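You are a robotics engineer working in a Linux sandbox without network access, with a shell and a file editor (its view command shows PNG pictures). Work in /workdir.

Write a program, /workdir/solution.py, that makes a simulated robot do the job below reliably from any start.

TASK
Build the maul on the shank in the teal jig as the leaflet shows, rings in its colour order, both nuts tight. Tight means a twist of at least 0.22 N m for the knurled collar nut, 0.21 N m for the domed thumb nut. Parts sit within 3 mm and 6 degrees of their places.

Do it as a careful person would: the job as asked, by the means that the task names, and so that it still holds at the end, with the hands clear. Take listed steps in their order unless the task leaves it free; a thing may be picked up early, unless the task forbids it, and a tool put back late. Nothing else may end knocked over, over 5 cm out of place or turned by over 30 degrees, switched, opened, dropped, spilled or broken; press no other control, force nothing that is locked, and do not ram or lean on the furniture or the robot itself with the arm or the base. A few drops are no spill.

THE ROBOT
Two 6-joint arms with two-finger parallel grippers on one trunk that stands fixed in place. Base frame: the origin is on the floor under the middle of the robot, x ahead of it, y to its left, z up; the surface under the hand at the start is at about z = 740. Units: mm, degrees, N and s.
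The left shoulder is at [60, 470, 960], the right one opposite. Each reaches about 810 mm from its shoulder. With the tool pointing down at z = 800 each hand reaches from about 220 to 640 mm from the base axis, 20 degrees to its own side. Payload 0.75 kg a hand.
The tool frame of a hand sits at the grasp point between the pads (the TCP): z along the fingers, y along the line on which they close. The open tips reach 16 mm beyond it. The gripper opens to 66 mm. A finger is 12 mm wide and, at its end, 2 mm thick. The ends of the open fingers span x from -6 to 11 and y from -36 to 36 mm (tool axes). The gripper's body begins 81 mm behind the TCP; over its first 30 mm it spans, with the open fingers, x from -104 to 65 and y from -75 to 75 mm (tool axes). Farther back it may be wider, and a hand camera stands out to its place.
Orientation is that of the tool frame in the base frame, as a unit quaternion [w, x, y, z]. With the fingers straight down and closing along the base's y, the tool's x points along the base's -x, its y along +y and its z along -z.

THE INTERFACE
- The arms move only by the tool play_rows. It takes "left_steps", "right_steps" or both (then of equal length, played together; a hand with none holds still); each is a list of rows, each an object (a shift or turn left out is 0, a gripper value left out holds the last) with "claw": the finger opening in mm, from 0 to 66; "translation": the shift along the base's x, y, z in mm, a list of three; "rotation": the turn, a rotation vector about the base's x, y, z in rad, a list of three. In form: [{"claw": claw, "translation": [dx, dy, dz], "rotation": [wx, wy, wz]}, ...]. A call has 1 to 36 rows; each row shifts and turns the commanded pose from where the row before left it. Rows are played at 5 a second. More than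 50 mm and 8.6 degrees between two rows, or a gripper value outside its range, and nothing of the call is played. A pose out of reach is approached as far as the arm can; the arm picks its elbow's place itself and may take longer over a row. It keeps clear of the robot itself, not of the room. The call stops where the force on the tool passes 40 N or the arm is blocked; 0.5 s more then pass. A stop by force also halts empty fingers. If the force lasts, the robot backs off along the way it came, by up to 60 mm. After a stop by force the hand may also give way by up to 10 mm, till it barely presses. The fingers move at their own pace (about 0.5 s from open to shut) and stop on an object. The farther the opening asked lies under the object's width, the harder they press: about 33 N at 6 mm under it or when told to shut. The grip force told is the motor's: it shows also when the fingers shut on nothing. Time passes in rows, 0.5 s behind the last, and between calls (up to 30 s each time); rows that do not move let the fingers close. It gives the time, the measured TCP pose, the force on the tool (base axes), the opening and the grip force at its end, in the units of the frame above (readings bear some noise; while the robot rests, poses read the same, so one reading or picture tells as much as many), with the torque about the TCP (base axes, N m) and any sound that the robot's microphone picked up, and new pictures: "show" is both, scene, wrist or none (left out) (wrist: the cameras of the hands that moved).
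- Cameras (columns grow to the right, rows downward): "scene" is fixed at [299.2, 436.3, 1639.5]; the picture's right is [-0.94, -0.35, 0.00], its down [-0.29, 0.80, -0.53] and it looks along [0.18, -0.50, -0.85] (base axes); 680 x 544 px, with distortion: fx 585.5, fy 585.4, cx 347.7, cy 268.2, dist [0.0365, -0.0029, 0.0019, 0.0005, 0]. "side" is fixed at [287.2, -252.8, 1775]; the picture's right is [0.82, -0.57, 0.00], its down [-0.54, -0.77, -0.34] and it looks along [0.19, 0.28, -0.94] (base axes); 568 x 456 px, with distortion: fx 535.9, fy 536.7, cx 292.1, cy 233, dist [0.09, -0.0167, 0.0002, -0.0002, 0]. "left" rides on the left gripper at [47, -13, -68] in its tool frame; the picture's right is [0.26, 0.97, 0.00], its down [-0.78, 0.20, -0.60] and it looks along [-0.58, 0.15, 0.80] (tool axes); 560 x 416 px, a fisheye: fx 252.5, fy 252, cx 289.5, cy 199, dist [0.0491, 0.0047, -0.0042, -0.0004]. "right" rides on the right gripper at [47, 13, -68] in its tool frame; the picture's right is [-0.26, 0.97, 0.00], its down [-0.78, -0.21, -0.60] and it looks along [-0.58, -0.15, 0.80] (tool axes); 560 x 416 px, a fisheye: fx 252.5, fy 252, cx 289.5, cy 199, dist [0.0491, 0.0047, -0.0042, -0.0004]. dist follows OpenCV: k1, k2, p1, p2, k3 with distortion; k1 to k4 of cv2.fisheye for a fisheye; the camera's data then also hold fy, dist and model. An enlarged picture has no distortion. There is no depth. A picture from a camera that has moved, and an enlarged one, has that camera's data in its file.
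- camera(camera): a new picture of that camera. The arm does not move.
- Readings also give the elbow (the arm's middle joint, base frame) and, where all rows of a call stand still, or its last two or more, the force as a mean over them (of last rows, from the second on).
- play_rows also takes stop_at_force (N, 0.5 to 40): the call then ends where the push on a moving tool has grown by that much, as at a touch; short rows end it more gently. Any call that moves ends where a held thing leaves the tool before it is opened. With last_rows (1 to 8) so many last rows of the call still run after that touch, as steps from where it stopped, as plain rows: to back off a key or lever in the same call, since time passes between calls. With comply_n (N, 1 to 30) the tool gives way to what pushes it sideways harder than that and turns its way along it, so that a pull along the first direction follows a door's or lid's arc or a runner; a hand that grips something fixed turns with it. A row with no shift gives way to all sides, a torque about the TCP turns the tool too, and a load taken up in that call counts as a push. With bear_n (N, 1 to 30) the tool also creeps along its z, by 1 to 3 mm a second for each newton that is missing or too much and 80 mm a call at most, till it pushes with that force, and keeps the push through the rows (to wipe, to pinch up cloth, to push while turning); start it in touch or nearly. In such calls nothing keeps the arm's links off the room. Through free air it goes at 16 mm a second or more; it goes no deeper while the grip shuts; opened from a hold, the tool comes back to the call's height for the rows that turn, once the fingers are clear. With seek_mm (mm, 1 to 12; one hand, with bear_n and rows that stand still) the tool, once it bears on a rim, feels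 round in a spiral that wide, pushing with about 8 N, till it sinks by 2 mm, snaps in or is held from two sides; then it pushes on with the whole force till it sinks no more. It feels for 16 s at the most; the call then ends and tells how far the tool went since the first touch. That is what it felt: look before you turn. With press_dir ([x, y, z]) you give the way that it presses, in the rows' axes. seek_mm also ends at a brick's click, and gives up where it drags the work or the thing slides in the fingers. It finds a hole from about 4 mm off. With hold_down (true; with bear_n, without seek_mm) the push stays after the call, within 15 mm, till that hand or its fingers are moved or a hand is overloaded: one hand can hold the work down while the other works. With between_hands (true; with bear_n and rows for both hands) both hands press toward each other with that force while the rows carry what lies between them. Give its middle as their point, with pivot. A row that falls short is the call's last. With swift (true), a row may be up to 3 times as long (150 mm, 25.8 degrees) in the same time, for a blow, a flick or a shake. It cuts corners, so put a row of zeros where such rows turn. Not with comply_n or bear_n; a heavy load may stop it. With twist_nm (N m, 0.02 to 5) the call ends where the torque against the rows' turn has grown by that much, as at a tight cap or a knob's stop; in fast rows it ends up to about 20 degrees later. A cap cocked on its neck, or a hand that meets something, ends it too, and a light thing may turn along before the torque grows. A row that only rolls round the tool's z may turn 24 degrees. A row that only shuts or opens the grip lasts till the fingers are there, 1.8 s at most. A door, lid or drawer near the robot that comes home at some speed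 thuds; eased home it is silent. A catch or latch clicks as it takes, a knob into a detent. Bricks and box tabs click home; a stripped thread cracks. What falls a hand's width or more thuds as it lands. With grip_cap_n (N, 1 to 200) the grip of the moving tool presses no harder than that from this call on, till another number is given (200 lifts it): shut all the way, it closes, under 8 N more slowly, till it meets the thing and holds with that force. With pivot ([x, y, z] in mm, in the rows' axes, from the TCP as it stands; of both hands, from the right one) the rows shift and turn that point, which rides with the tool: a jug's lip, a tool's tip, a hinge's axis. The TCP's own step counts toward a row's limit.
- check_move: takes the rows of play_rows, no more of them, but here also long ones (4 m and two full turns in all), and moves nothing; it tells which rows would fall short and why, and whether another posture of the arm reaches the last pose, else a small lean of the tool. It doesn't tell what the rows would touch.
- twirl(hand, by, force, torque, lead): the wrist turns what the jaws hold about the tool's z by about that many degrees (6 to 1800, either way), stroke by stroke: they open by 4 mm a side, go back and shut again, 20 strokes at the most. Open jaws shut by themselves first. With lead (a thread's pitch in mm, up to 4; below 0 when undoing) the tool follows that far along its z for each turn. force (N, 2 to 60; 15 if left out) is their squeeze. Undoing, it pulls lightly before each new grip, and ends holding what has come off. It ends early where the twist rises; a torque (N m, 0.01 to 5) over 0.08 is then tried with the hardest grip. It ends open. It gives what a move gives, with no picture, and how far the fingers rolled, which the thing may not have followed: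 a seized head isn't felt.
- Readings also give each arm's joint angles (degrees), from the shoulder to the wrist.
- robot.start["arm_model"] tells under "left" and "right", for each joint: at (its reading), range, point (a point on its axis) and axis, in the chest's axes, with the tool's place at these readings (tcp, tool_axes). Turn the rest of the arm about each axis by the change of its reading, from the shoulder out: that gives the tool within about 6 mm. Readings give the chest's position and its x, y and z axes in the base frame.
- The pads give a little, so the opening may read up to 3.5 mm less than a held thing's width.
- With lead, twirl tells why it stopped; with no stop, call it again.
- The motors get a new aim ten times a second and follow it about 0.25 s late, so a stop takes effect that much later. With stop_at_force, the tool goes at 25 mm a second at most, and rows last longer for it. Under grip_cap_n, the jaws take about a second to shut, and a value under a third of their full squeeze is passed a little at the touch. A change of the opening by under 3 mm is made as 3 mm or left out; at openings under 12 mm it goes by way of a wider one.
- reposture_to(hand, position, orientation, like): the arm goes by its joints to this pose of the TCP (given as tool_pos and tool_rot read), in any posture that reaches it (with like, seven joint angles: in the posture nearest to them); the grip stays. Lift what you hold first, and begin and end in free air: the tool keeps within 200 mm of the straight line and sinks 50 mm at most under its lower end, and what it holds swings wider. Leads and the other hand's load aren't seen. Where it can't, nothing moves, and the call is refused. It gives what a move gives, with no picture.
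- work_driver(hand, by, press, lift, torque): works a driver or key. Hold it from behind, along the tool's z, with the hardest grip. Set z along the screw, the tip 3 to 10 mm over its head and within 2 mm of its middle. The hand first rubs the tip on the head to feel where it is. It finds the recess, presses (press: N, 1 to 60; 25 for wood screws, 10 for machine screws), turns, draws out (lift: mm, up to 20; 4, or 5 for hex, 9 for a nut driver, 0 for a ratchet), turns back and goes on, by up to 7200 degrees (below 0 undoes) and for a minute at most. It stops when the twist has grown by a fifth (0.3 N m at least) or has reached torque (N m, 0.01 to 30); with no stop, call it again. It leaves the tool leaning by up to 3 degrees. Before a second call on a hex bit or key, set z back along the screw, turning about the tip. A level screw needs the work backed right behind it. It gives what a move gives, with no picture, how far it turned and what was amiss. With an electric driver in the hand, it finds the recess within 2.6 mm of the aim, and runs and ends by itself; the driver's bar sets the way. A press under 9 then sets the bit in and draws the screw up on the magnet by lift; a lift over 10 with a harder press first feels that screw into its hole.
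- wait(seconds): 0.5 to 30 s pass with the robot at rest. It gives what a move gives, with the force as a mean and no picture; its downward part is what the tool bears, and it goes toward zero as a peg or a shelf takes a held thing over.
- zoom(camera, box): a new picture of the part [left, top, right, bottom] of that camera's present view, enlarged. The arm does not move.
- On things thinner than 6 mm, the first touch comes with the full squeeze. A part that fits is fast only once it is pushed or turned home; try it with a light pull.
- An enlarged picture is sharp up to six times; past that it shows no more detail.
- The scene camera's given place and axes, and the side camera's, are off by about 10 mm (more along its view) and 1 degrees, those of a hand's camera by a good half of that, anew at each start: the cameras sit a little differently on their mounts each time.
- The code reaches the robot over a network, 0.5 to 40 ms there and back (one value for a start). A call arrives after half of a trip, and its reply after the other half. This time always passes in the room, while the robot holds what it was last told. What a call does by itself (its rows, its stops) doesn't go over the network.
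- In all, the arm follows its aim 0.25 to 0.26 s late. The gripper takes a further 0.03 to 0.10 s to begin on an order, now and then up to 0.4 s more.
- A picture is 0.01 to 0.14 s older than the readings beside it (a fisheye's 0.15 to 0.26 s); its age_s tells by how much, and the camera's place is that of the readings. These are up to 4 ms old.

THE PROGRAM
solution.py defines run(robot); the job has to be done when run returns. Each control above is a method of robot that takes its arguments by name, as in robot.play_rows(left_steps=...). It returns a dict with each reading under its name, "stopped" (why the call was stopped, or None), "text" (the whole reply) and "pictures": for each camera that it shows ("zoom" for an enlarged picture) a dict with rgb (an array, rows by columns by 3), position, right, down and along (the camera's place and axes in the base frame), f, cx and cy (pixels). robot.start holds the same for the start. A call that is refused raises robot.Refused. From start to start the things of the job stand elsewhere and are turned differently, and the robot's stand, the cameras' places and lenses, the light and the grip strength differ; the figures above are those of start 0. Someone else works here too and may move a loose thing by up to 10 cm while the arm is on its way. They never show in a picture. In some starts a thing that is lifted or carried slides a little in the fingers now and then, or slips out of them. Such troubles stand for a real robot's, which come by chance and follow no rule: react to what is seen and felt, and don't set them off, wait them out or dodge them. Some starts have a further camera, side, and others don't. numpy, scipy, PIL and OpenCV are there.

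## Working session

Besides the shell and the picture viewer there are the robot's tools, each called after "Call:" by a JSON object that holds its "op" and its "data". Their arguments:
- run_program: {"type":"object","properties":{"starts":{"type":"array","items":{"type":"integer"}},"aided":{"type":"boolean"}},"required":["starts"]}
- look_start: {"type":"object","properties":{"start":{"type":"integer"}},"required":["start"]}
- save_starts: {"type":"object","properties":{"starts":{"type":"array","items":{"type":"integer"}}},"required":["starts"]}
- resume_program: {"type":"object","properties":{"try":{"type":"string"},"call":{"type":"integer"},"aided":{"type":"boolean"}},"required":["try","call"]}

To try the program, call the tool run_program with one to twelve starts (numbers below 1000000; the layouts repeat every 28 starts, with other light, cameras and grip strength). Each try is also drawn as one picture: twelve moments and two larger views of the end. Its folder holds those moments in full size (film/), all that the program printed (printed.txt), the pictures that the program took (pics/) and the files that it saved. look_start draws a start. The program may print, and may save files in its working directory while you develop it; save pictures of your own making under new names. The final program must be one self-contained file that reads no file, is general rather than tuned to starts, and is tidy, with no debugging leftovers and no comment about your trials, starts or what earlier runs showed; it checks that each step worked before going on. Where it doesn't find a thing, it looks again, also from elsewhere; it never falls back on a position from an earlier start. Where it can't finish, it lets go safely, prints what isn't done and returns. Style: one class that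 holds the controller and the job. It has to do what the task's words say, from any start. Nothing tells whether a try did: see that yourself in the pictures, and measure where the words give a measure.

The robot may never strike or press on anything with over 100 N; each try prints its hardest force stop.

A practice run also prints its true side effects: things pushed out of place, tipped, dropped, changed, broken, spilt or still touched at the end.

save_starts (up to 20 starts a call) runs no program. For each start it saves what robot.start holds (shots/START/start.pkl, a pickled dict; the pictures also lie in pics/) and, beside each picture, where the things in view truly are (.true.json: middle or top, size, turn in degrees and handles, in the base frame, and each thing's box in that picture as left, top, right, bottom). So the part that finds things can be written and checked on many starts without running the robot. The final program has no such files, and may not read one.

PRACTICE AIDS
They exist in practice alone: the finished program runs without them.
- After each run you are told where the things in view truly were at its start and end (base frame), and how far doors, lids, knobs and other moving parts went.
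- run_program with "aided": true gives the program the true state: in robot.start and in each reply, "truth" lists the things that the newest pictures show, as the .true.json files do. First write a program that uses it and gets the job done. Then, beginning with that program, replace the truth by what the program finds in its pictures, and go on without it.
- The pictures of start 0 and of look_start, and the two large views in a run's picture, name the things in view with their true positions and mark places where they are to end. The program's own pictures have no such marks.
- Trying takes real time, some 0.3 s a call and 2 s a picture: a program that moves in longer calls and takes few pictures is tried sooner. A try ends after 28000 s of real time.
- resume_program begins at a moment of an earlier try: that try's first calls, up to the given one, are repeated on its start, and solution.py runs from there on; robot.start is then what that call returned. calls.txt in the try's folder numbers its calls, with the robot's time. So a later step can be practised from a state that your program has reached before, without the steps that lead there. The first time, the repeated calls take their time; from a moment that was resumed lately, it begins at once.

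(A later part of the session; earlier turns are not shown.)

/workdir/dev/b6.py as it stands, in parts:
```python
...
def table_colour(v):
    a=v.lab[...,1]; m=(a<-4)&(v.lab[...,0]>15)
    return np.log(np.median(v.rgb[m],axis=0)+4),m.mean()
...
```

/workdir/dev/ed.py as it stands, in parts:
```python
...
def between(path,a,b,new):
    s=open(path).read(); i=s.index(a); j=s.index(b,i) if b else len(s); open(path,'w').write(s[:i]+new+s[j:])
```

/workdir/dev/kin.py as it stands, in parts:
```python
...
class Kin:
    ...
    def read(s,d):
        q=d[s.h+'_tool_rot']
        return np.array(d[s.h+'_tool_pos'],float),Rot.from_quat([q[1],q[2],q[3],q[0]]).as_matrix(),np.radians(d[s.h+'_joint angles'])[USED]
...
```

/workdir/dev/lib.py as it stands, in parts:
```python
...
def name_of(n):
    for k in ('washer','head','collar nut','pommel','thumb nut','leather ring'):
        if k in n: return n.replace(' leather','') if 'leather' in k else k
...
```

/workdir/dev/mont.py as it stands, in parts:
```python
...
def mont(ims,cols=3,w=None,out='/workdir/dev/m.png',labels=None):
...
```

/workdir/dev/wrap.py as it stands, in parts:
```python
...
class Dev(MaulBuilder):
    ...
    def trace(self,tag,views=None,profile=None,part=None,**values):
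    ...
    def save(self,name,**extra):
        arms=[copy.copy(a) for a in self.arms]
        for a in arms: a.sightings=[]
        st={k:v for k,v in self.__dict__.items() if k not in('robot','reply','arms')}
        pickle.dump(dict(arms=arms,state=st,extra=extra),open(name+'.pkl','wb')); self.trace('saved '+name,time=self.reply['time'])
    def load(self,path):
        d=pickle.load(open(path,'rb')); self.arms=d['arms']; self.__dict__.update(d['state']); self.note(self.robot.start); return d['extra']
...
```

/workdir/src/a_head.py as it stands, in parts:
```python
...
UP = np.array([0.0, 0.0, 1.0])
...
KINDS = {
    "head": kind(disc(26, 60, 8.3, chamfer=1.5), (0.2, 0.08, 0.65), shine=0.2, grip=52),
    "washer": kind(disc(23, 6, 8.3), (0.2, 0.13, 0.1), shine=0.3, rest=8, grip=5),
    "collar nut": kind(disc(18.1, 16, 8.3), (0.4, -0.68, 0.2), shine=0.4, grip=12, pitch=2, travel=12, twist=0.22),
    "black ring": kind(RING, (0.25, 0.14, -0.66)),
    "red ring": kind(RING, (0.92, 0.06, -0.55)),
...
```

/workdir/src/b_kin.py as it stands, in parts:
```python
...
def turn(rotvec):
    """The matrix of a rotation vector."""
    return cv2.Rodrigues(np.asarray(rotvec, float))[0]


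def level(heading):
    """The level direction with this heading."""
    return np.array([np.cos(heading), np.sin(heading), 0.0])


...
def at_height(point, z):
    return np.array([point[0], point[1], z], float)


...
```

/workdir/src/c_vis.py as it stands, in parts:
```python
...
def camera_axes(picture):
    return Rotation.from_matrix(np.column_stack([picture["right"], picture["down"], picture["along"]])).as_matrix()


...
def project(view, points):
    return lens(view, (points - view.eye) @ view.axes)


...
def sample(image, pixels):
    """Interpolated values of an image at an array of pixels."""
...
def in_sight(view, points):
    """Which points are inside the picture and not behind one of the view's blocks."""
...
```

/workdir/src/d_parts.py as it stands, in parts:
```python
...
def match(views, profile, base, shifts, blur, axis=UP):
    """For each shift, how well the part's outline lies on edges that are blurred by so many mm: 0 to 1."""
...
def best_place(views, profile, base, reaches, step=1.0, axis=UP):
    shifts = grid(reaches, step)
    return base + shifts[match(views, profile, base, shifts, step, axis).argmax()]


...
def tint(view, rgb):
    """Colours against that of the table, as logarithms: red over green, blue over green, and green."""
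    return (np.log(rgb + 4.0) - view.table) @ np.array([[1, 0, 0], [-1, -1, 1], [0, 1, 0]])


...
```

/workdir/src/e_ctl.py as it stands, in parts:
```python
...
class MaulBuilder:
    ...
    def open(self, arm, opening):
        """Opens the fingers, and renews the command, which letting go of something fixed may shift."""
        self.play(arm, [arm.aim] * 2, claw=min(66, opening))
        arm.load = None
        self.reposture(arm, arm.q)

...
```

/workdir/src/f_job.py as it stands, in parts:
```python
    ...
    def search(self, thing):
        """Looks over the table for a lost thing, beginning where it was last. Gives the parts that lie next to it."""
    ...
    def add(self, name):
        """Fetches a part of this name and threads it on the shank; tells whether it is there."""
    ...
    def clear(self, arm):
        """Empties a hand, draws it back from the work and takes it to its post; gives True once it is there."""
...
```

```bash
cd /workdir && cat dev/mont.py; cat dev/lib.py | head -80; python - <<'E'
from PIL import Image
import glob
fs=[f'runs/027_start112/pics/{n}_left.png' for n in ('000','005','009','013','018','022')]
im=Image.new('RGB',(560*3,416*2))
for i,f in enumerate(fs): im.paste(Image.open(f),(560*(i%3),416*(i//3)))
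im.save('dev/m.png')
E
```

```text
import cv2,numpy as np,sys,glob
def mont(ims,cols=3,w=None,out='/workdir/dev/m.png',labels=None):
    H=max(i.shape[0] for i in ims); W=max(i.shape[1] for i in ims)
    t=[]
    for k,i in enumerate(ims):
        c=np.zeros((H,W,3),np.uint8); c[:i.shape[0],:i.shape[1]]=i
        if w: c=cv2.resize(c,(w,int(H*w/W)),interpolation=cv2.INTER_AREA)
        if labels: cv2.putText(c,str(labels[k]),(3,14),0,0.5,(0,255,255),1)
        t.append(c)
    while len(t)%cols: t.append(t[0]*0)
    cv2.imwrite(out,np.vstack([np.hstack(t[i:i+cols]) for i in range(0,len(t),cols)]))
if __name__=='__main__':
    fs=sys.argv[3:]
    mont([cv2.imread(f) for f in fs],int(sys.argv[1]),int(sys.argv[2]) or None,labels=[f.split('/')[-1][:-4] for f in fs])
import pickle,sys,time,glob,json
src=''.join(open(f).read() for f in sorted(glob.glob('/workdir/src/[a-z]_*.py')))
open('/tmp/all.py','w').write(src)
exec(compile(src,'/tmp/all.py','exec'))
sys.path.insert(0,'/workdir/dev')
from mont import mont
np.set_printoptions(precision=2, suppress=True, linewidth=200)
def draw(view,items,k=1,flip=True):
    im=cv2.resize(view.rgb[...,::-1],None,fx=k,fy=k,interpolation=cv2.INTER_CUBIC)
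    for it in items:
        prof,base,axis=it[:3]
        p=seen_outline(view,prof,base,axis)[0]
        for u in project(view,p): cv2.circle(im,tuple(int(x) for x in ((u+0.5)*k-0.5)*16),16,it[3] if len(it)>3 else (255,0,255),-1,cv2.LINE_AA,4)
    return np.ascontiguousarray(im[::-1,::-1]) if flip else im
def name_of(n):
    for k in ('washer','head','collar nut','pommel','thumb nut','leather ring'):
        if k in n: return n.replace(' leather','') if 'leather' in k else k
def builder(start):
    b=MaulBuilder(Record(start=start))
    for a in b.arms.values():
        v=make_view(start['pictures'][a.side]); v.eye,v.axes=a.eye,a.eye_axes
        fit_mount(v,a.opening); a.eye,a.eye_axes=a.mount=v.eye,v.axes
    return b
```

View /workdir/dev/m.png

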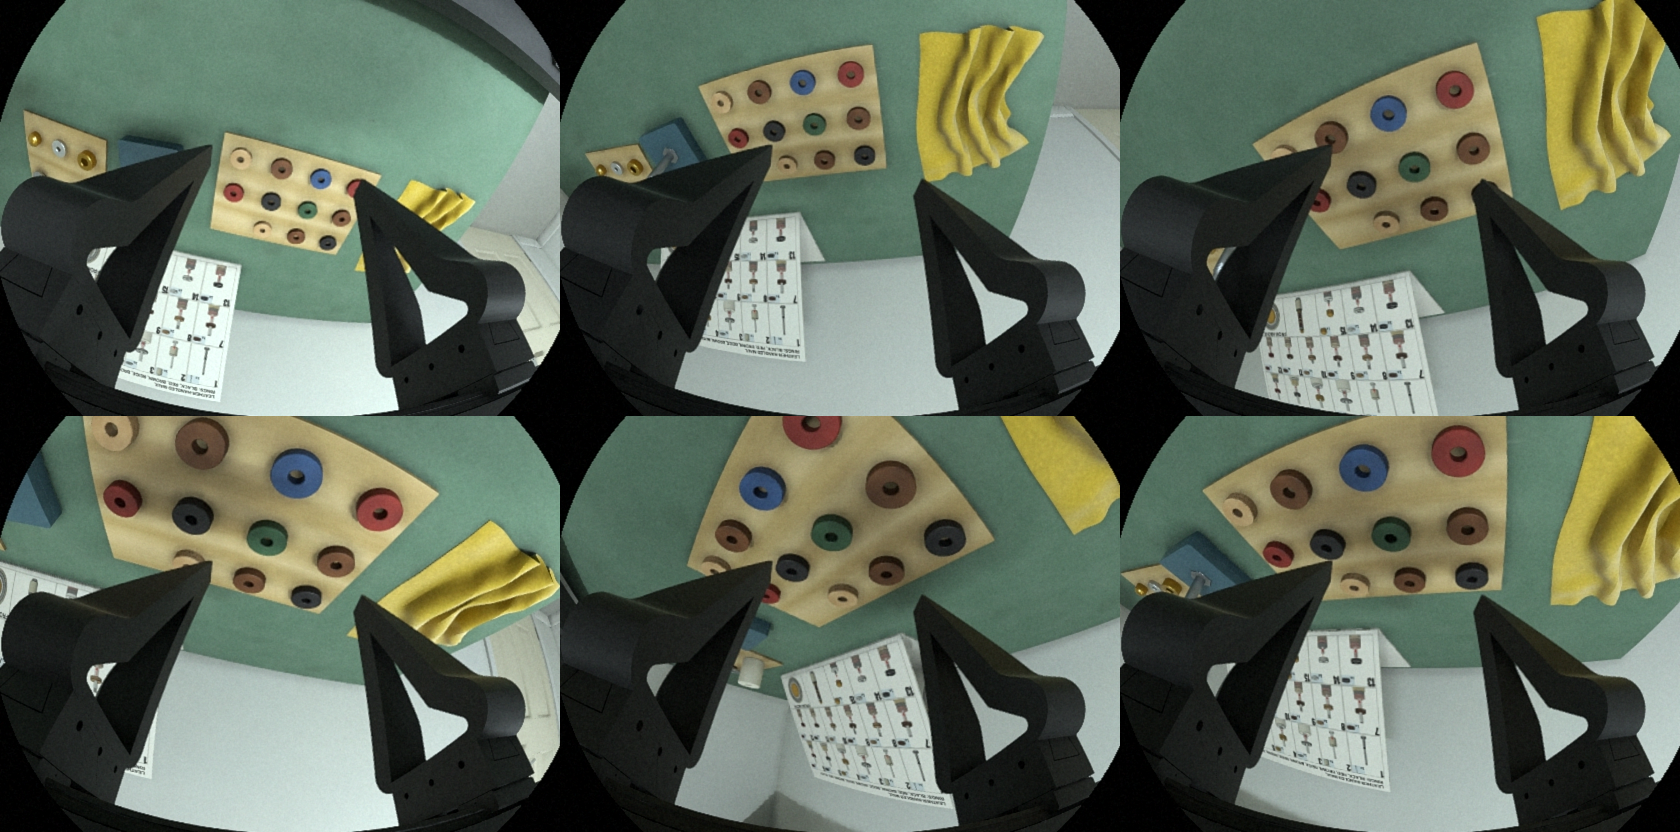

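```bash
cd /workdir && cat > dev/h1.py <<'E'
import cv2,numpy as np,glob,sys
np.set_printoptions(precision=2, suppress=True, linewidth=200)
for f in sorted(glob.glob('runs/027_start112/pics/*_left.png'))[:14]+sorted(glob.glob('runs/027_start113/pics/*_left.png'))[:5]:
    rgb=cv2.imread(f)[...,::-1].copy()
    lab = cv2.cvtColor(cv2.GaussianBlur(rgb.astype(np.float32) / 255, (0, 0), 0.8), cv2.COLOR_RGB2Lab)
    m=(lab[..., 1] < -4) & (lab[..., 0] > 15)
    print(f[-26:],m.sum(),np.median(rgb[m],axis=0),'light share',(lab[m][:,0]>65).mean().round(2), np.percentile(lab[m][:,1],[5,25,50,75,95]))
E
python dev/h1.py; ls runs | wc -l; ls shots | wc -l; du -sh runs shots; df -h /workdir | tail -1; cat runs/027_start112/pics/005_left.json; head -30 runs/027_start112/calls.txt | cut -c1-250
```

```text
start112/pics/000_left.png 144735 [113. 148. 126.] light share 0.41 [-18.81 -16.61 -15.23  -7.    -4.95]
start112/pics/005_left.png 138665 [133. 146. 115.] light share 0.42 [-15.84 -14.44  -7.02  -5.78  -4.75]
start112/pics/009_left.png 123880 [ 91. 121.  97.] light share 0.31 [-15.39 -14.02 -13.05  -6.02  -4.84]
start112/pics/013_left.png 114362 [161. 165. 132.] light share 0.51 [-17.27 -15.41  -7.28  -6.38  -4.64]
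start112/pics/018_left.png 116063 [ 88. 115.  96.] light share 0.27 [-14.59 -13.62  -9.95  -5.59  -4.66]
start112/pics/022_left.png 111930 [147. 150. 108.] light share 0.47 [-15.48 -14.02  -6.86  -5.73  -4.8 ]
start112/pics/026_left.png 112560 [124. 139. 112.] light share 0.44 [-15.72 -13.69  -6.47  -5.61  -4.44]
start112/pics/031_left.png 134495 [100. 127. 107.] light share 0.34 [-15.88 -14.48  -7.94  -5.84  -4.62]
start112/pics/034_left.png 138159 [ 95. 121. 105.] light share 0.31 [-15.19 -13.44  -6.78  -5.59  -4.53]
start112/pics/036_left.png 134771 [ 92. 115.  99.] light share 0.26 [-14.38 -12.27  -6.02  -5.22  -4.34]
start112/pics/038_left.png 137781 [136. 147. 138.] light share 0.42 [-15.61 -11.78  -6.19  -5.5   -4.45]
start112/pics/324_left.png 104841 [140. 149. 108.] light share 0.43 [-14.83 -12.66  -6.2   -5.48  -4.44]
start112/pics/350_left.png 110565 [122. 135. 110.] light share 0.43 [-15.34 -12.56  -6.44  -5.56  -4.41]
start112/pics/382_left.png 127678 [ 95. 126. 105.] light share 0.33 [-15.98 -14.39 -12.5   -6.11  -4.72]
start113/pics/000_left.png 81806 [ 86. 105.  89.] light share 0.0 [-12.2  -11.2  -10.36  -9.52  -6.3 ]
start113/pics/005_left.png 60483 [ 85. 104.  89.] light share 0.0 [-11.31 -10.8  -10.39  -9.78  -5.78]
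start113/pics/009_left.png 63057 [80. 97. 82.] light share 0.0 [-10.84 -10.31  -9.86  -9.27  -6.67]
start113/pics/013_left.png 54194 [ 82. 100.  86.] light share 0.0 [-11.05 -10.39  -9.77  -9.    -5.17]
start113/pics/017_left.png 60283 [70. 86. 72.] light share 0.0 [-9.91 -9.41 -9.03 -8.53 -6.33]
62
40
3.1G	runs
186M	shots
/dev/vda        252G  4.6G   77G   6% /
{"position": [382.5, 295.9, 1070.9], "right": [0.2058, 0.978, -0.034], "down": [0.7015, -0.1232, 0.7018], "along": [0.6822, -0.1683, -0.7115], "f": 252.5, "cx": 289.5, "cy": 199.0, "fy": 252.0, "dist": [0.0491, 0.0047, -0.0042, -0.0004], "model": "fisheye", "age_s": 0.217}1 1.8 s reposture_to
2 3.4 s reposture_to
3 5.4 s play_rows
4 5.4 s camera
5 10.8 s zoom
6 13.2 s play_rows
7 13.2 s camera
8 16.6 s zoom
9 20.7 s play_rows
10 20.8 s camera
11 23.9 s zoom
12 29.7 s play_rows
13 29.8 s camera
14 33.4 s zoom
15 37.3 s play_rows
16 37.3 s camera
17 40.6 s zoom
18 43.9 s play_rows
19 43.9 s camera
20 48.0 s zoom
21 52.4 s play_rows
22 54.7 s play_rows
23 54.8 s camera
24 57.4 s play_rows
25 57.4 s camera
26 59.5 s play_rows
27 59.5 s camera
28 61.9 s play_rows
29 61.9 s camera
30 66.0 s play_rows
```

```bash
cd /workdir && cat > dev/h2.py <<'E'
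import cv2,numpy as np,glob,sys,json,os
np.set_printoptions(precision=2, suppress=True, linewidth=200)
def old(rgb,lab):
    green = rgb[(lab[..., 1] < -4) & (lab[..., 0] > 15)]
    return np.log(np.median(green, axis=0) + 4)
def new(rgb,lab):
    colours=np.log(cv2.blur(rgb,(5,5))[lab[...,0]>15]+4.0)
    greenness=colours[:,1]-colours[:,::2].max(1)
    m=greenness>np.percentile(greenness,92)-0.07
    return np.median(colours[m],axis=0),m.mean()
seen=set()
for d in sorted(glob.glob('runs/02[2-7]*'))[::-1]:
    s=d.split('_')[1]
    if s in seen: continue
    seen.add(s)
    for side in ('left','right'):
        D=[];S=[];C=[]
        for f in sorted(glob.glob(d+f'/pics/*_{side}.png')):
            rgb=cv2.imread(f)[...,::-1].copy()
            lab = cv2.cvtColor(cv2.GaussianBlur(rgb.astype(np.float32) / 255, (0, 0), 0.8), cv2.COLOR_RGB2Lab)
            n,sh=new(rgb,lab); D.append(n-old(rgb,lab)); S.append(sh); C.append([n[0]-n[1],n[2]-n[1],n[1]])
        D=np.array(D);C=np.array(C)
        print(d[5:],side[0],len(D),'maxdiff',np.abs(D).max().round(2),'share',np.round([min(S),max(S)],2),'tab',np.median(C,0),'range',np.ptp(C,axis=0))
E
python dev/h2.py; ls shots/3 shots/3/pics; head -c 700 shots/3/pics/000_left.true.json
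```

```text
027_start113 l 20 maxdiff 0.03 share [0.16 0.48] tab [-0.19 -0.16  4.53] range [0.02 0.01 0.27]
027_start113 r 18 maxdiff 0.04 share [0.13 0.51] tab [-0.14 -0.19  4.62] range [0.02 0.03 0.37]
027_start112 l 53 maxdiff 0.55 share [0.11 0.49] tab [-0.28 -0.16  4.73] range [0.02 0.02 0.38]
027_start112 r 61 maxdiff 0.05 share [0.15 0.54] tab [-0.13 -0.24  4.73] range [0.03 0.03 0.39]
027_start111 l 20 maxdiff 0.02 share [0.17 0.45] tab [-0.1  -0.26  4.77] range [0.02 0.04 0.19]
027_start111 r 18 maxdiff 0.04 share [0.15 0.44] tab [-0.08 -0.28  4.74] range [0.02 0.08 0.25]
027_start110 l 20 maxdiff 0.02 share [0.16 0.45] tab [-0.09 -0.23  4.66] range [0.02 0.02 0.22]
027_start110 r 20 maxdiff 0.04 share [0.19 0.49] tab [-0.1  -0.23  4.65] range [0.02 0.02 0.37]
027_start109 l 20 maxdiff 0.05 share [0.16 0.49] tab [-0.12 -0.23  4.71] range [0.02 0.02 0.18]
027_start109 r 18 maxdiff 0.03 share [0.18 0.45] tab [-0.08 -0.27  4.8 ] range [0.02 0.03 0.33]
027_start108 l 20 maxdiff 0.01 share [0.17 0.5 ] tab [-0.11 -0.29  4.8 ] range [0.03 0.05 0.22]
027_start108 r 18 maxdiff 0.02 share [0.16 0.49] tab [-0.13 -0.26  4.71] range [0.02 0.03 0.32]
026_start23 l 20 maxdiff 0.06 share [0.16 0.44] tab [-0.13 -0.24  4.9 ] range [0.02 0.02 0.18]
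026_start23 r 18 maxdiff 0.03 share [0.16 0.54] tab [-0.12 -0.23  4.74] range [0.02 0.02 0.44]
026_start11 l 32 maxdiff 0.04 share [0.15 0.41] tab [-0.08 -0.23  4.95] range [0.03 0.03 0.33]
026_start11 r 33 maxdiff 0.03 share [0.14 0.44] tab [-0.14 -0.18  5.  ] range [0.01 0.02 0.34]
shots/3:
pics
start.pkl

shots/3/pics:
000_left.json
000_left.png
000_left.true.json
000_right.json
000_right.png
000_right.true.json
000_scene.json
000_scene.png
000_scene.true.json
000_side.json
000_side.png
000_side.true.json
{"time_s": 0.0, "things": [{"name": "maul head", "centre": [594.0, -329.0, 776.0], "size": [52.0, 52.0, 60.0], "yaw": 70.0, "tilt": 0, "foot_top_z": [746.0, 806.0]}, {"name": "steel head washer", "centre": [551.0, -449.0, 757.0], "size": [46.0, 46.0, 6.0], "yaw": 70.0, "tilt": 0, "foot_top_z": [754.0, 760.0]}, {"name": "black leather ring", "centre": [517.0, 133.0, 751.0], "size": [34.0, 34.0, 10.0], "yaw": 90.0, "tilt": 0, "foot_top_z": [746.0, 756.0], "box": [259, 175, 281, 194]}, {"name": "red leather ring", "centre": [452.0, 263.0, 751.0], "size": [34.0, 34.0, 10.0], "yaw": 90.0, "tilt": 0, "foot_top_z": [746.0, 756.0], "box": [347, 161, 363, 182]}, {"name": "brown leather ring", "centreTraceback (most recent call last):
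  File "/workdir/dev/h2.py", line 23, in <module>
    print(d[5:],side[0],len(D),'maxdiff',np.abs(D).max().round(2),'share',np.round([min(S),max(S)],2),'tab',np.median(C,0),'range',np.ptp(C,axis=0))
                                         ~~~~~~~~~~~~~^^
    return umr_maximum(a, axis, None, out, keepdims, initial, where)
ValueError: zero-size array to reduction operation maximum which has no identity
```

Call:
{"op": "save_starts", "data": {"starts": [200,201,202,203,204,205,206,207,208,209,210,211,212,213,214,215,216,217,218,219]}}

```text
shots/200: start.pkl, pics/000_scene.true.json, pics/000_right.true.json, pics/000_left.true.json, pics/000_side.true.json
shots/201: start.pkl, pics/000_scene.true.json, pics/000_right.true.json, pics/000_left.true.json, pics/000_side.true.json
shots/202: start.pkl, pics/000_scene.true.json, pics/000_right.true.json, pics/000_left.true.json, pics/000_side.true.json
shots/203: start.pkl, pics/000_scene.true.json, pics/000_right.true.json, pics/000_left.true.json, pics/000_side.true.json
shots/204: start.pkl, pics/000_scene.true.json, pics/000_right.true.json, pics/000_left.true.json, pics/000_side.true.json
shots/205: start.pkl, pics/000_scene.true.json, pics/000_right.true.json, pics/000_left.true.json, pics/000_side.true.json
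shots/206: start.pkl, pics/000_scene.true.json, pics/000_right.true.json, pics/000_left.true.json, pics/000_side.true.json
shots/207: start.pkl, pics/000_scene.true.json, pics/000_right.true.json, pics/000_left.true.json, pics/000_side.true.json
shots/208: start.pkl, pics/000_scene.true.json, pics/000_right.true.json, pics/000_left.true.json, pics/000_side.true.json
shots/209: start.pkl, pics/000_scene.true.json, pics/000_right.true.json, pics/000_left.true.json, pics/000_side.true.json
shots/210: start.pkl, pics/000_scene.true.json, pics/000_right.true.json, pics/000_left.true.json, pics/000_side.true.json
shots/211: start.pkl, pics/000_scene.true.json, pics/000_right.true.json, pics/000_left.true.json, pics/000_side.true.json
shots/212: start.pkl, pics/000_scene.true.json, pics/000_right.true.json, pics/000_left.true.json, pics/000_side.true.json
shots/213: start.pkl, pics/000_scene.true.json, pics/000_right.true.json, pics/000_left.true.json, pics/000_side.true.json
shots/214: start.pkl, pics/000_scene.true.json, pics/000_right.true.json, pics/000_left.true.json, pics/000_side.true.json
shots/215: start.pkl, pics/000_scene.true.json, pics/000_right.true.json, pics/000_left.true.json, pics/000_side.true.json
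shots/216: start.pkl, pics/000_scene.true.json, pics/000_right.true.json, pics/000_left.true.json, pics/000_side.true.json
shots/217: start.pkl, pics/000_scene.true.json, pics/000_right.true.json, pics/000_left.true.json, pics/000_side.true.json
shots/218: start.pkl, pics/000_scene.true.json, pics/000_right.true.json, pics/000_left.true.json, pics/000_side.true.json
shots/219: start.pkl, pics/000_scene.true.json, pics/000_right.true.json, pics/000_left.true.json, pics/000_side.true.json
```

Call:
{"op": "save_starts", "data": {"starts": [220,221,222,223,224,225,226,227,228,229,230,231,232,233,234,235,236,237,238,112]}}

```text
shots/220: start.pkl, pics/000_scene.true.json, pics/000_right.true.json, pics/000_left.true.json, pics/000_side.true.json
shots/221: start.pkl, pics/000_scene.true.json, pics/000_right.true.json, pics/000_left.true.json, pics/000_side.true.json
shots/222: start.pkl, pics/000_scene.true.json, pics/000_right.true.json, pics/000_left.true.json, pics/000_side.true.json
shots/223: start.pkl, pics/000_scene.true.json, pics/000_right.true.json, pics/000_left.true.json, pics/000_side.true.json
shots/224: start.pkl, pics/000_scene.true.json, pics/000_right.true.json, pics/000_left.true.json, pics/000_side.true.json
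shots/225: start.pkl, pics/000_scene.true.json, pics/000_right.true.json, pics/000_left.true.json, pics/000_side.true.json
shots/226: start.pkl, pics/000_scene.true.json, pics/000_right.true.json, pics/000_left.true.json, pics/000_side.true.json
shots/227: start.pkl, pics/000_scene.true.json, pics/000_right.true.json, pics/000_left.true.json, pics/000_side.true.json
shots/228: start.pkl, pics/000_scene.true.json, pics/000_right.true.json, pics/000_left.true.json, pics/000_side.true.json
shots/229: start.pkl, pics/000_scene.true.json, pics/000_right.true.json, pics/000_left.true.json, pics/000_side.true.json
shots/230: start.pkl, pics/000_scene.true.json, pics/000_right.true.json, pics/000_left.true.json, pics/000_side.true.json
shots/231: start.pkl, pics/000_scene.true.json, pics/000_right.true.json, pics/000_left.true.json, pics/000_side.true.json
shots/232: start.pkl, pics/000_scene.true.json, pics/000_right.true.json, pics/000_left.true.json, pics/000_side.true.json
shots/233: start.pkl, pics/000_scene.true.json, pics/000_right.true.json, pics/000_left.true.json, pics/000_side.true.json
shots/234: start.pkl, pics/000_scene.true.json, pics/000_right.true.json, pics/000_left.true.json, pics/000_side.true.json
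shots/235: start.pkl, pics/000_scene.true.json, pics/000_right.true.json, pics/000_left.true.json, pics/000_side.true.json
shots/236: start.pkl, pics/000_scene.true.json, pics/000_right.true.json, pics/000_left.true.json, pics/000_side.true.json
shots/237: start.pkl, pics/000_scene.true.json, pics/000_right.true.json, pics/000_left.true.json, pics/000_side.true.json
shots/238: start.pkl, pics/000_scene.true.json, pics/000_right.true.json, pics/000_left.true.json, pics/000_side.true.json
shots/112: start.pkl, pics/000_scene.true.json, pics/000_right.true.json, pics/000_left.true.json, pics/000_side.true.json
```

```bash
cd /workdir && cat dev/ed.py dev/final dev/mk && grep -n "table" src/*.py | head -40 && grep -n "self.trace\|self.save" src/*.py | wc -l
```

```text
def sub(path,*pairs):
    s=open(path).read()
    for a,b in pairs:
        assert s.count(a)==1,(path,a,s.count(a))
        s=s.replace(a,b)
    open(path,'w').write(s)
def between(path,a,b,new):
    s=open(path).read(); i=s.index(a); j=s.index(b,i) if b else len(s); open(path,'w').write(s[:i]+new+s[j:])
#!/bin/bash
cd /workdir; { cat src/[a-y]_*.py | grep -v -E '^\s*self\.(trace|save)\('; printf '\n\ndef run(robot):\n    MaulBuilder(robot).build()\n'; } > solution.py; python3 -c "import solution"; date
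#!/bin/bash
cd /workdir; cat src/[a-y]_*.py dev/wrap.py dev/$1.py > solution.py; python3 -c "import solution"; date
src/a_head.py:5:on the things on the table, and each part is measured against the shank before it is threaded.
src/a_head.py:19:# The heights of the table, the parts' boards, the jig, the shank's flange and its tip.
src/a_head.py:53:    """A sort of part: its colour against the table's (red, blue, light), how much its light varies,
src/a_head.py:83:# Spots that cover the table in front of an arm: distance from its shoulder, and degrees toward the other arm.
src/c_vis.py:10:    """A picture with its camera, the colour of the green table in it, and the blocks that hide parts of it."""
src/c_vis.py:14:    return Record(rgb=rgb, lab=lab, table=np.log(np.median(green, axis=0) + 4) if len(green) > 99 else np.zeros(3),
src/d_parts.py:115:    """Colours against that of the table, as logarithms: red over green, blue over green, and green."""
src/d_parts.py:116:    return (np.log(rgb + 4.0) - view.table) @ np.array([[1, 0, 0], [-1, -1, 1], [0, 1, 0]])
src/d_parts.py:138:    """The upright parts that a view shows on the table round centre."""
src/d_parts.py:157:    """The middle of the largest teal patch on the table, and how much of its surroundings is teal."""
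src/e_ctl.py:134:        arm.table = view.table
src/e_ctl.py:145:        view.table = arm.table
src/f_job.py:137:        """Looks over the table for a lost thing, beginning where it was last. Gives the parts that lie next to it."""
23
```

```bash
cd /workdir && cp -r src /tmp/src_v1 && python - <<'E'
import sys; sys.path.insert(0,'dev')
from ed import *
between('src/c_vis.py','def make_view','                  focal=', '''def table_colour(rgb, lab):
    """The logarithm of the table's colour: that of the greenest part of a picture, whatever the camera's cast."""
    colours = np.log(cv2.blur(rgb, (5, 5))[lab[..., 0] >= min(15, np.median(lab[..., 0]))] + 4.0)
    greenness = colours[:, 1] - colours[:, ::2].max(1)
    return np.median(colours[greenness > np.percentile(greenness, 92) - 0.07], axis=0)


def make_view(picture):
    """A picture with its camera, the colour of the table in it, and the blocks that hide parts of it."""
    rgb = picture["rgb"]
    lab = cv2.cvtColor(cv2.GaussianBlur(rgb.astype(np.float32) / 255, (0, 0), 0.8), cv2.COLOR_RGB2Lab)
    return Record(rgb=rgb, lab=lab, table=table_colour(rgb, lab),
                  eye=np.array(picture["position"], float), axes=camera_axes(picture),
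''')
E
cat > dev/h3.py <<'E'
exec(open('/workdir/dev/lib.py').read())
import os
out=[]
part=int(sys.argv[1])
for k,s in enumerate(sorted(int(x) for x in os.listdir('shots'))):
    if k%2!=part: continue
    st=pickle.load(open(f'shots/{s}/start.pkl','rb'))
    for side in ('left','right'):
        v=make_view(st['pictures'][side])
        tr=json.load(open(f'shots/{s}/pics/000_{side}.true.json'))['things']
        th=[t for t in tr if 'box' in t and name_of(t['name'])]
        if len(th)<3: continue
        # turn the camera so that the true centres fall on the boxes' centres
        P=np.array([t['centre'] for t in th]); U=np.array([[(t['box'][0]+t['box'][2]-1)/2,(t['box'][1]+t['box'][3]-1)/2] for t in th])
        ax=v.axes
        def f(x):
            v.axes=turn(x)@ax
            return (project(v,P)-U).ravel()
        r=least_squares(f,np.zeros(3),loss='soft_l1'); r=least_squares(f,r.x,loss='cauchy'); e=np.linalg.norm(f(r.x).reshape(-1,2),axis=1)
        for t,ee in zip(th,e):
            n=name_of(t['name']); so=KINDS[n]
            b=at_height(t['centre'],t['foot_top_z'][0])
            if ee>1.6 or not in_sight(v,b): continue
            b=best_place([v],so.profile,b,(3,3,0),0.5)
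            sc=match([v],so.profile,b,np.zeros((1,3)),0.3)[0]
            radius,height=so.profile[4:6].mean(0)
            pts=b+height*UP+radius*np.array([level(a) for a in np.linspace(0,2*np.pi,24,endpoint=False)])
            c=tint(v,np.median(sample(v.rgb,project(v,pts)),axis=0))
            out.append((s,side,n,c,sc,v.table))
pickle.dump(out,open(f'/tmp/col{part}.pkl','wb'))
E
(python dev/h3.py 0 & python dev/h3.py 1; wait); cat > dev/h4.py <<'E'
exec(open('/workdir/dev/lib.py').read())
out=pickle.load(open('/tmp/col0.pkl','rb'))+pickle.load(open('/tmp/col1.pkl','rb'))
T=np.array(list({(o[0],o[1]):o[5] for o in out}.values())); print(len(T),'tables'); print(np.percentile(T@np.array([[1, 0, 0], [-1, -1, 1], [0, 1, 0]]),[0,2,50,98,100],axis=0))
for n,so in KINDS.items():
    O=[o for o in out if o[2]==n and o[4]>0.35]
    if not O: continue
    C=np.array([o[3] for o in O]); m=np.linalg.norm((C-so.colour)/so.spread,axis=1)
    alike=[(k,o) for k,o in KINDS.items() if o is not so and abs(o.radius-so.radius)+abs(o.height-so.height)<3]
    mo=np.min([np.linalg.norm((C-o.colour)/o.spread,axis=1) for k,o in alike],axis=0) if alike else m*0+99
    print(f'{n:11}',len(O),'mean-model',C.mean(0)-so.colour,'sd',C.std(0),'miss',np.percentile(m,[50,95,100]),'margin',np.percentile(mo-m,[0,2,50]))
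    for o,a,b in zip(O,m,mo):
        if a>2.6 or b-a<1: print('    ',o[0],o[1],o[3],round(a,1),round(b,1),round(o[4],2),o[5])
E
python dev/h4.py
```

```text
Traceback (most recent call last):
  File "/workdir/dev/h3.py", line 21, in <module>
    n=name_of(t['name']); so=KINDS[n]
                             ~~~~~^^^
KeyError: 'leather ring board'
Traceback (most recent call last):
  File "/workdir/dev/h3.py", line 21, in <module>
    n=name_of(t['name']); so=KINDS[n]
                             ~~~~~^^^
KeyError: 'leather ring board'
Traceback (most recent call last):
  File "/workdir/dev/h4.py", line 2, in <module>
    out=pickle.load(open('/tmp/col0.pkl','rb'))+pickle.load(open('/tmp/col1.pkl','rb'))
                    ~~~~^^^^^^^^^^^^^^^^^^^^^^
FileNotFoundError: [Errno 2] No such file or directory: '/tmp/col0.pkl'
```

```bash
cd /workdir && sed -i "s/and name_of(t\['name'\])\]/and name_of(t['name']) in KINDS]/" dev/h3.py && (python dev/h3.py 0 & python dev/h3.py 1; wait); python dev/h4.py
```

```text
158 tables
[[-0.26 -0.3   4.08]
 [-0.21 -0.29  4.49]
 [-0.14 -0.23  4.74]
 [-0.08 -0.14  5.06]
 [ 0.01 -0.13  5.1 ]]
head        47 mean-model [-0.    0.01 -0.01] sd [0.03 0.03 0.06] miss [0.33 1.2  1.64] margin [97.36 97.37 98.67]
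washer      28 mean-model [-0.01 -0.01 -0.11] sd [0.01 0.01 0.07] miss [0.47 0.71 0.73] margin [98.27 98.27 98.53]
collar nut  75 mean-model [ 0.03  0.   -0.15] sd [0.04 0.06 0.22] miss [0.83 1.12 2.81] margin [96.19 97.38 98.17]
     1 right [ 0.2  -0.36  0.74] 2.8 99.0 0.82 [4.62 4.76 4.5 ]
black ring  149 mean-model [ 0.   -0.02 -0.01] sd [0.02 0.03 0.07] miss [0.52 0.95 1.19] margin [2.31 2.46 3.33]
red ring    165 mean-model [ 0.01 -0.01  0.02] sd [0.04 0.02 0.05] miss [0.5  1.03 1.38] margin [1.88 2.17 3.96]
brown ring  275 mean-model [ 0.   -0.01  0.02] sd [0.02 0.03 0.05] miss [0.45 0.86 1.1 ] margin [2.78 2.96 3.92]
beige ring  148 mean-model [0.01 0.   0.05] sd [0.03 0.02 0.06] miss [0.48 1.03 1.55] margin [0.78 1.   2.6 ]
     217 left [ 0.22 -0.12  0.39] 1.5 2.3 0.44 [4.95 5.1  4.91]
     11 left [ 0.25 -0.09  0.38] 1.3 2.2 0.52 [4.93 5.   4.78]
     11 left [ 0.25 -0.1   0.38] 1.2 2.2 0.45 [4.93 5.   4.78]
blue ring   79 mean-model [-0.   -0.01  0.01] sd [0.01 0.01 0.03] miss [0.26 0.5  0.68] margin [3.53 3.67 4.31]
green ring  8 mean-model [ 0. -0.  0.] sd [0.01 0.01 0.04] miss [0.3  0.56 0.64] margin [2.91 2.91 3.12]
pommel      63 mean-model [-0.   -0.01 -0.16] sd [0.01 0.02 0.12] miss [0.69 0.92 2.24] margin [0.87 1.79 2.28]
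     32 right [ 0.21  0.08 -0.21] 2.2 3.1 0.36 [4.7  4.84 4.58]
thumb nut   21 mean-model [ 0.02  0.07 -0.18] sd [0.02 0.06 0.07] miss [0.78 1.2  1.35] margin [97.65 97.71 98.22]
```

```bash
cd /workdir && cat > dev/h5.py <<'E'
exec(open('/workdir/dev/lib.py').read())
out=pickle.load(open('/tmp/col0.pkl','rb'))+pickle.load(open('/tmp/col1.pkl','rb'))
T={(o[0],o[1]):o[5]@np.array([[1, 0, 0], [-1, -1, 1], [0, 1, 0]]) for o in out}
ks=[]
for i in range(3):
    o=sorted(T,key=lambda k:T[k][i])
    print([(k,T[k]) for k in o[:2]+o[-2:]])
    ks+= [o[0],o[-1]]
mont([cv2.imread(f'shots/{s}/pics/000_{side}.png') for s,side in ks],3,460,labels=ks)
E
python dev/h5.py
```

```text
[((112, 'left'), array([-0.26, -0.14,  4.96])), ((5, 'left'), array([-0.22, -0.13,  4.72])), ((11, 'left'), array([-0.07, -0.22,  5.  ])), ((228, 'left'), array([ 0.01, -0.26,  4.81]))]
[((20, 'left'), array([-0.09, -0.3 ,  4.69])), ((220, 'left'), array([-0.12, -0.3 ,  4.83])), ((5, 'left'), array([-0.22, -0.13,  4.72])), ((235, 'left'), array([-0.2 , -0.13,  4.78]))]
[((207, 'right'), array([-0.15, -0.23,  4.08])), ((215, 'left'), array([-0.13, -0.23,  4.43])), ((7, 'left'), array([-0.14, -0.2 ,  5.09])), ((217, 'left'), array([-0.15, -0.19,  5.1 ]))]
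```

View /workdir/dev/m.png

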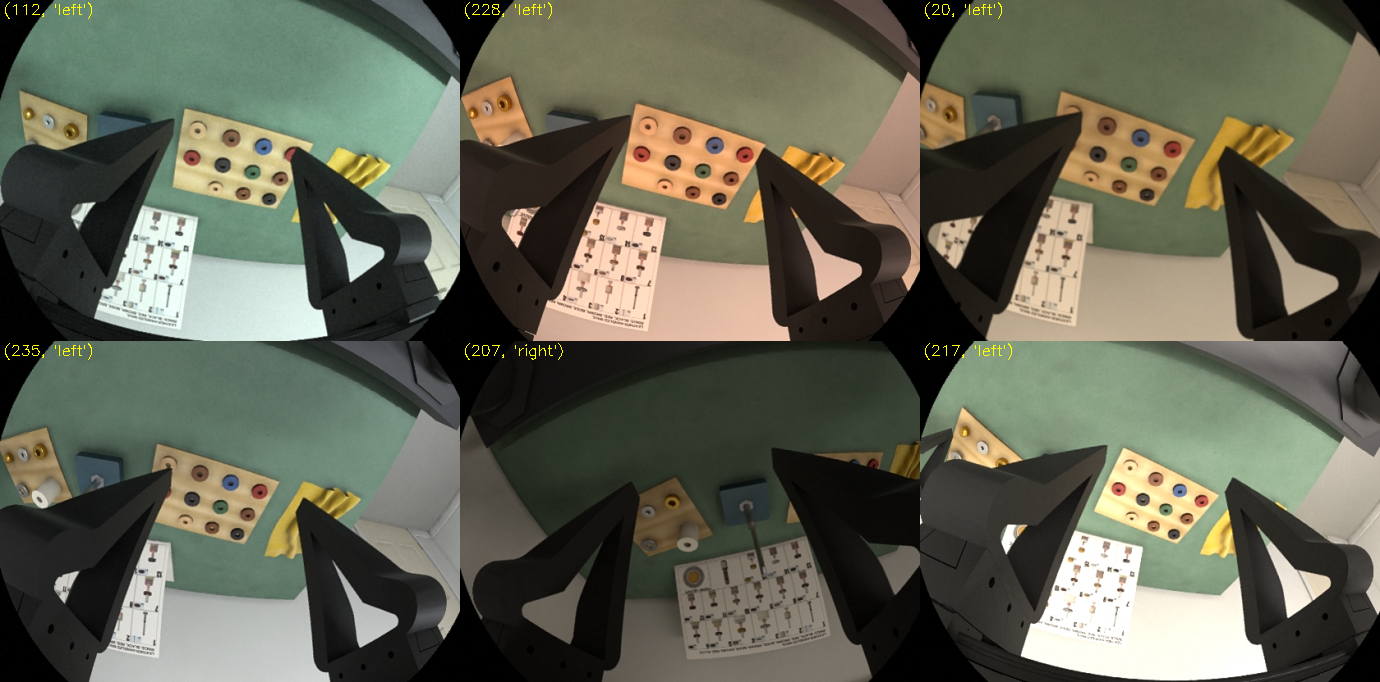

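```bash
cd /workdir && cat dev/wrap.py dev/full.py dev/summ.py; grep -n "self.trace\|self.save" src/*.py | cut -c1-220; python - <<'E'
import json,glob,collections
c=collections.Counter()
for f in glob.glob('/workdir/shots/*/pics/000_scene.true.json'):
    c[tuple(t['name'].split()[0] for t in json.load(open(f))['things'] if t['name'].endswith('leather ring'))[:9]]+=1
print(c)
E
```

```text
# ================= development harness =================
import pickle, time, copy, traceback, os
np.set_printoptions(precision=2, suppress=True, linewidth=200)
def _fmt(v):
    if isinstance(v,(float,np.floating)): return f'{v:.2f}'
    if isinstance(v,(list,tuple,np.ndarray)):
        try: return '['+' '.join(f'{x:.2f}' for x in np.ravel(v))+']'
        except Exception: pass
    return str(v)
class Dev(MaulBuilder):
    count=0
    def trace(self,tag,views=None,profile=None,part=None,**values):
        line=f"{self.reply['time']:.0f} {tag} "+' '.join(f'{k}={_fmt(v)}' for k,v in values.items())
        if part is not None: line+=f' score={part.score:.2f} share={part.share:.2f} tilt={_fmt(np.degrees(part.axis[:2]))}'
        for v in views or []:
            im=np.ascontiguousarray(v.rgb[...,::-1])
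            if part is not None:
                for u in project(v,seen_outline(v,profile,part.base,part.axis)[0]): cv2.circle(im,tuple(int(x) for x in u*16),12,(255,0,255),-1,cv2.LINE_AA,4)
            cv2.imwrite(f't{self.count:03}_{tag}.jpg',im[::-1,::-1]); line+=f' #{self.count}'; self.count+=1
        with open('trace.txt','a') as f: f.write(line.replace('.00','')+'\n')
    def nut_state(self,a):
        r=self.reply; t=[t['centre']+[t['yaw']] for t in r.get('truth',[]) if 'nut' in t['name'] and t['centre'][2]>self.top or t['name']=='maul shank']
        return dict(w=a.opening,ff=r[a.side+'_finger_force'],T=r[a.side+'_torque'],truth=t)
    def absent(self,view,seat):
        return fit_part([view], RING, best_place([view], RING, seat, (4, 4, 3)), 2, 0.02, seat).score
    def note(self,reply):
        MaulBuilder.note(self,reply)
        if 'truth' in reply:
            with open('truth.txt','a') as f: f.write(repr((reply['time'],[(t['name'],t['centre'],t.get('yaw',0),t.get('tilt',0)) for t in reply['truth'] if 'centre' in t]))+'\n')
        odd=[l for l in reply.get('text','').split('\n') if not l.startswith(("head pan",'time','left_','right_','chest','left joints','right joints'))]
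        if (odd or reply.get('stopped')) and reply['time']>0: self.trace('ODD',text=' | '.join(odd)[:400])
    def save(self,name,**extra):
        arms=[copy.copy(a) for a in self.arms]
        for a in arms: a.sightings=[]
        st={k:v for k,v in self.__dict__.items() if k not in('robot','reply','arms')}
        pickle.dump(dict(arms=arms,state=st,extra=extra),open(name+'.pkl','wb')); self.trace('saved '+name,time=self.reply['time'])
    def load(self,path):
        d=pickle.load(open(path,'rb')); self.arms=d['arms']; self.__dict__.update(d['state']); self.note(self.robot.start); return d['extra']
def resumed(robot,path):
    b=Dev.__new__(Dev); b.robot=robot; return b,b.load(path)
def run(robot):
    b=Dev(robot)
    try: b.build(); print('DONE')
    except Exception as e:
        print('FAILED',repr(e)); b.trace('CRASH',tb=traceback.format_exc())
import json,pickle,numpy as np,glob,sys
for s in range(40):
    try: st=pickle.load(open(f'shots/{s}/start.pkl','rb'))
    except Exception as e: print(s,e); continue
    th={}
    for f in glob.glob(f'shots/{s}/pics/*.true.json'):
        for t in json.load(open(f))['things']:
            th[(t['name'],tuple(t['centre']))]=t
    print('==',s,list(st['pictures']), np.round(st['pictures']['scene']['position']),st['pictures']['scene']['rgb'].shape, st['left_tool_pos'],st['right_tool_pos'],st['chest position'] if 'chest position' in st else '')
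    print('   ','; '.join(f"{t['name'].replace(' leather ring','')} {[int(v) for v in t['centre']]} {[int(v) for v in t['size']][1:]}" for t in th.values()))
st=pickle.load(open('shots/0/start.pkl','rb'))
for k,v in st.items():
    if k!='pictures': print(k,v)
print({k:(v if k!='rgb' else v.shape) for k,v in st['pictures']['left'].items()})
src/f_job.py:71:                self.trace("sh", None, None, shank, off=shank.base - arm.shank.base)
src/f_job.py:76:        self.trace("survey", errors=np.degrees(arm.errors * ERROR_SPREAD), shank=arm.shank.base)
src/f_job.py:102:        self.trace("settled", shank=shank, lean=[a.lean for a in self.arms])
src/f_job.py:116:        self.trace("joined", things=" ".join(t.name[:3] for t in self.things), finds=" ".join(t.name[:3] + str(c) for c, t in finds))
src/f_job.py:131:            self.trace("cand", [close], sort.profile, part, base=part.base, colour=colour_miss(view, sort, part.base))
src/f_job.py:143:            self.trace("search", [view] if view else None, spot=spot)
src/f_job.py:187:        self.trace("pick", views[1:], sort.profile, part, arm=arm.side, swing=swing, off=part.base - thing.base, colour=colour_miss(view, sort, part.base))
src/f_job.py:194:            self.trace("down", miss=miss)
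src/f_job.py:200:        self.trace("grip", width=arm.opening, ff=self.reply[arm.side + "_finger_force"])
src/f_job.py:225:        self.trace("held", [view], sort.profile, part, off=part.base - base)
src/f_job.py:236:        self.trace("shank", [view], self.bare_shank(), shank, off=shank.base + (TIP_Z - SEAT_Z) * shank.axis - tip)
src/f_job.py:255:        self.trace("tip", tip=arm.tip, shift=shift)
src/f_job.py:265:            self.trace("over", miss=miss)
src/f_job.py:272:        self.trace("on", own=arm.tip - held_at(arm, load.hold), depth=(watcher.tip_seen - part.base)[2], force=self.reply[arm.side + "_contact_force"])
src/f_job.py:285:            self.trace("in", height=height, miss=miss, force=self.reply[arm.side + "_contact_force"])
src/f_job.py:307:            self.trace("seat", [view], sort.profile, part, off=part.base - seat, colour=colour_miss(view, sort, part.base))
src/f_job.py:334:        self.trace("nut", [view] if nut.score < 0.45 else None, sort.profile, nut, base=nut.base, **self.nut_state(arm))
src/f_job.py:364:                self.trace("turn", swing=swing, gap=gap, miss=held_at(arm, hold) - sunk, **self.nut_state(arm))
src/f_job.py:382:                self.trace("step", miss=held_at(arm, hold) - base, **self.nut_state(arm))
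src/f_job.py:385:            self.trace("tight", twists=twists)
src/f_job.py:399:            self.trace("SETBACK", why=str(setback))
src/f_job.py:447:        self.save(f"s{len(self.stack)}")
src/f_job.py:448:        self.trace("== " + name)
Counter({('black', 'red', 'brown', 'beige', 'brown', 'beige', 'brown', 'red', 'black'): 80})
```

```bash
cd /workdir && cat > dev/h6.py <<'E'
import glob,re,sys,collections,numpy as np
np.set_printoptions(precision=2, suppress=True, linewidth=200)
S=collections.defaultdict(list)
for f in [g for p in sys.argv[1:] for g in glob.glob(f'runs/{p}*/trace.txt')]:
    name='survey'; k=collections.Counter()
    for l in open(f):
        w=l.split()
        if len(w)<2: continue
        if w[1]=='==': name=w[2] if 'ring' not in l else 'ring '+w[2]; k.clear()
        m=re.search(r' score=([-\d.]+)',l)
        if m:
            tag=w[1]
            if tag=='pick': k.clear()
            if tag in('held','shank'): tag+=str(k[tag]%(3 if tag=='held' else 2)); k[w[1]]+=1
            S[name,tag].append(float(m[1]))
            c=re.search(r' colour=([-\d.inf]+)',l)
            if c and tag=='pick': S[name,'col'].append(float(c[1]))
tags=['sh','pick','col','held0','held1','shank0','shank1','held2','seat','nut','cand']
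for n in dict.fromkeys(k[0] for k in S):
    print(f'{n:10}',' '.join(f'{t}:{min(S[n,t]):.2f}-{max(S[n,t]):.2f}'.replace('0.','.') for t in tags if (n,t) in S))
E
python dev/h6.py 023 026_start23; dev/mk full
```

```text
survey     sh:.35-.53
head       pick:.75-.79 col:.28-1.34 held0:.59-.69 held1:.47-.60 shank0:.40-.56 shank1:.50-.54 held2:.51-.60 seat:.07-.72 cand:.72-.75
washer     pick:.65-.77 col:.16-.82 held0:.46-.70 held1:.49-.60 shank0:.07-.69 shank1:.49-.60 held2:.45-.59 seat:.10-.53 cand:.75-.76
collar     pick:.70-.77 col:.28-.74 held0:.70-.75 held1:.54-.65 shank0:.48-.64 shank1:.54-.58 held2:.57-.67 seat:.64-.67 nut:.52-.62 cand:.71-.71
ring black pick:.03-.76 col:.48-6.68 held0:.54-.69 held1:.64-.83 shank0:.40-.58 shank1:.46-.66 held2:.65-.81 seat:.49-.57 cand:.70-.75
ring red   pick:.69-.79 col:.76-2.95 held0:.56-.68 held1:.63-.82 shank0:.42-.59 shank1:.45-.66 held2:.69-.80 seat:.46-.64 cand:.82-.82
ring brown pick:.65-.75 col:1.09-3.22 held0:.54-.69 held1:.61-.81 shank0:.47-.61 shank1:.50-.65 held2:.60-.79 seat:.52-.60 cand:.76-.76
ring beige pick:.05-.65 col:.76-2.70 held0:.43-.67 held1:.59-.78 shank0:.47-.59 shank1:.54-.64 held2:.64-.80 seat:.52-.64 cand:.71-.71
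pommel     pick:.03-.74 col:.11-3.65 held0:.62-.71 held1:.38-.49 shank0:.48-.68 shank1:.44-.46 held2:.36-.47 seat:.27-.56 cand:.73-.77
thumb      pick:.62-.66 col:.84-1.81 held0:.55-.61 held1:.62-.71 shank0:.46-.57 shank1:.46-.49 held2:.60-.69 seat:.13-.67 nut:.53-.67 cand:.67-.72
neg        cand:.13-.54
ring neg   cand:.12-.42
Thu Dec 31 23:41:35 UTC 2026
```

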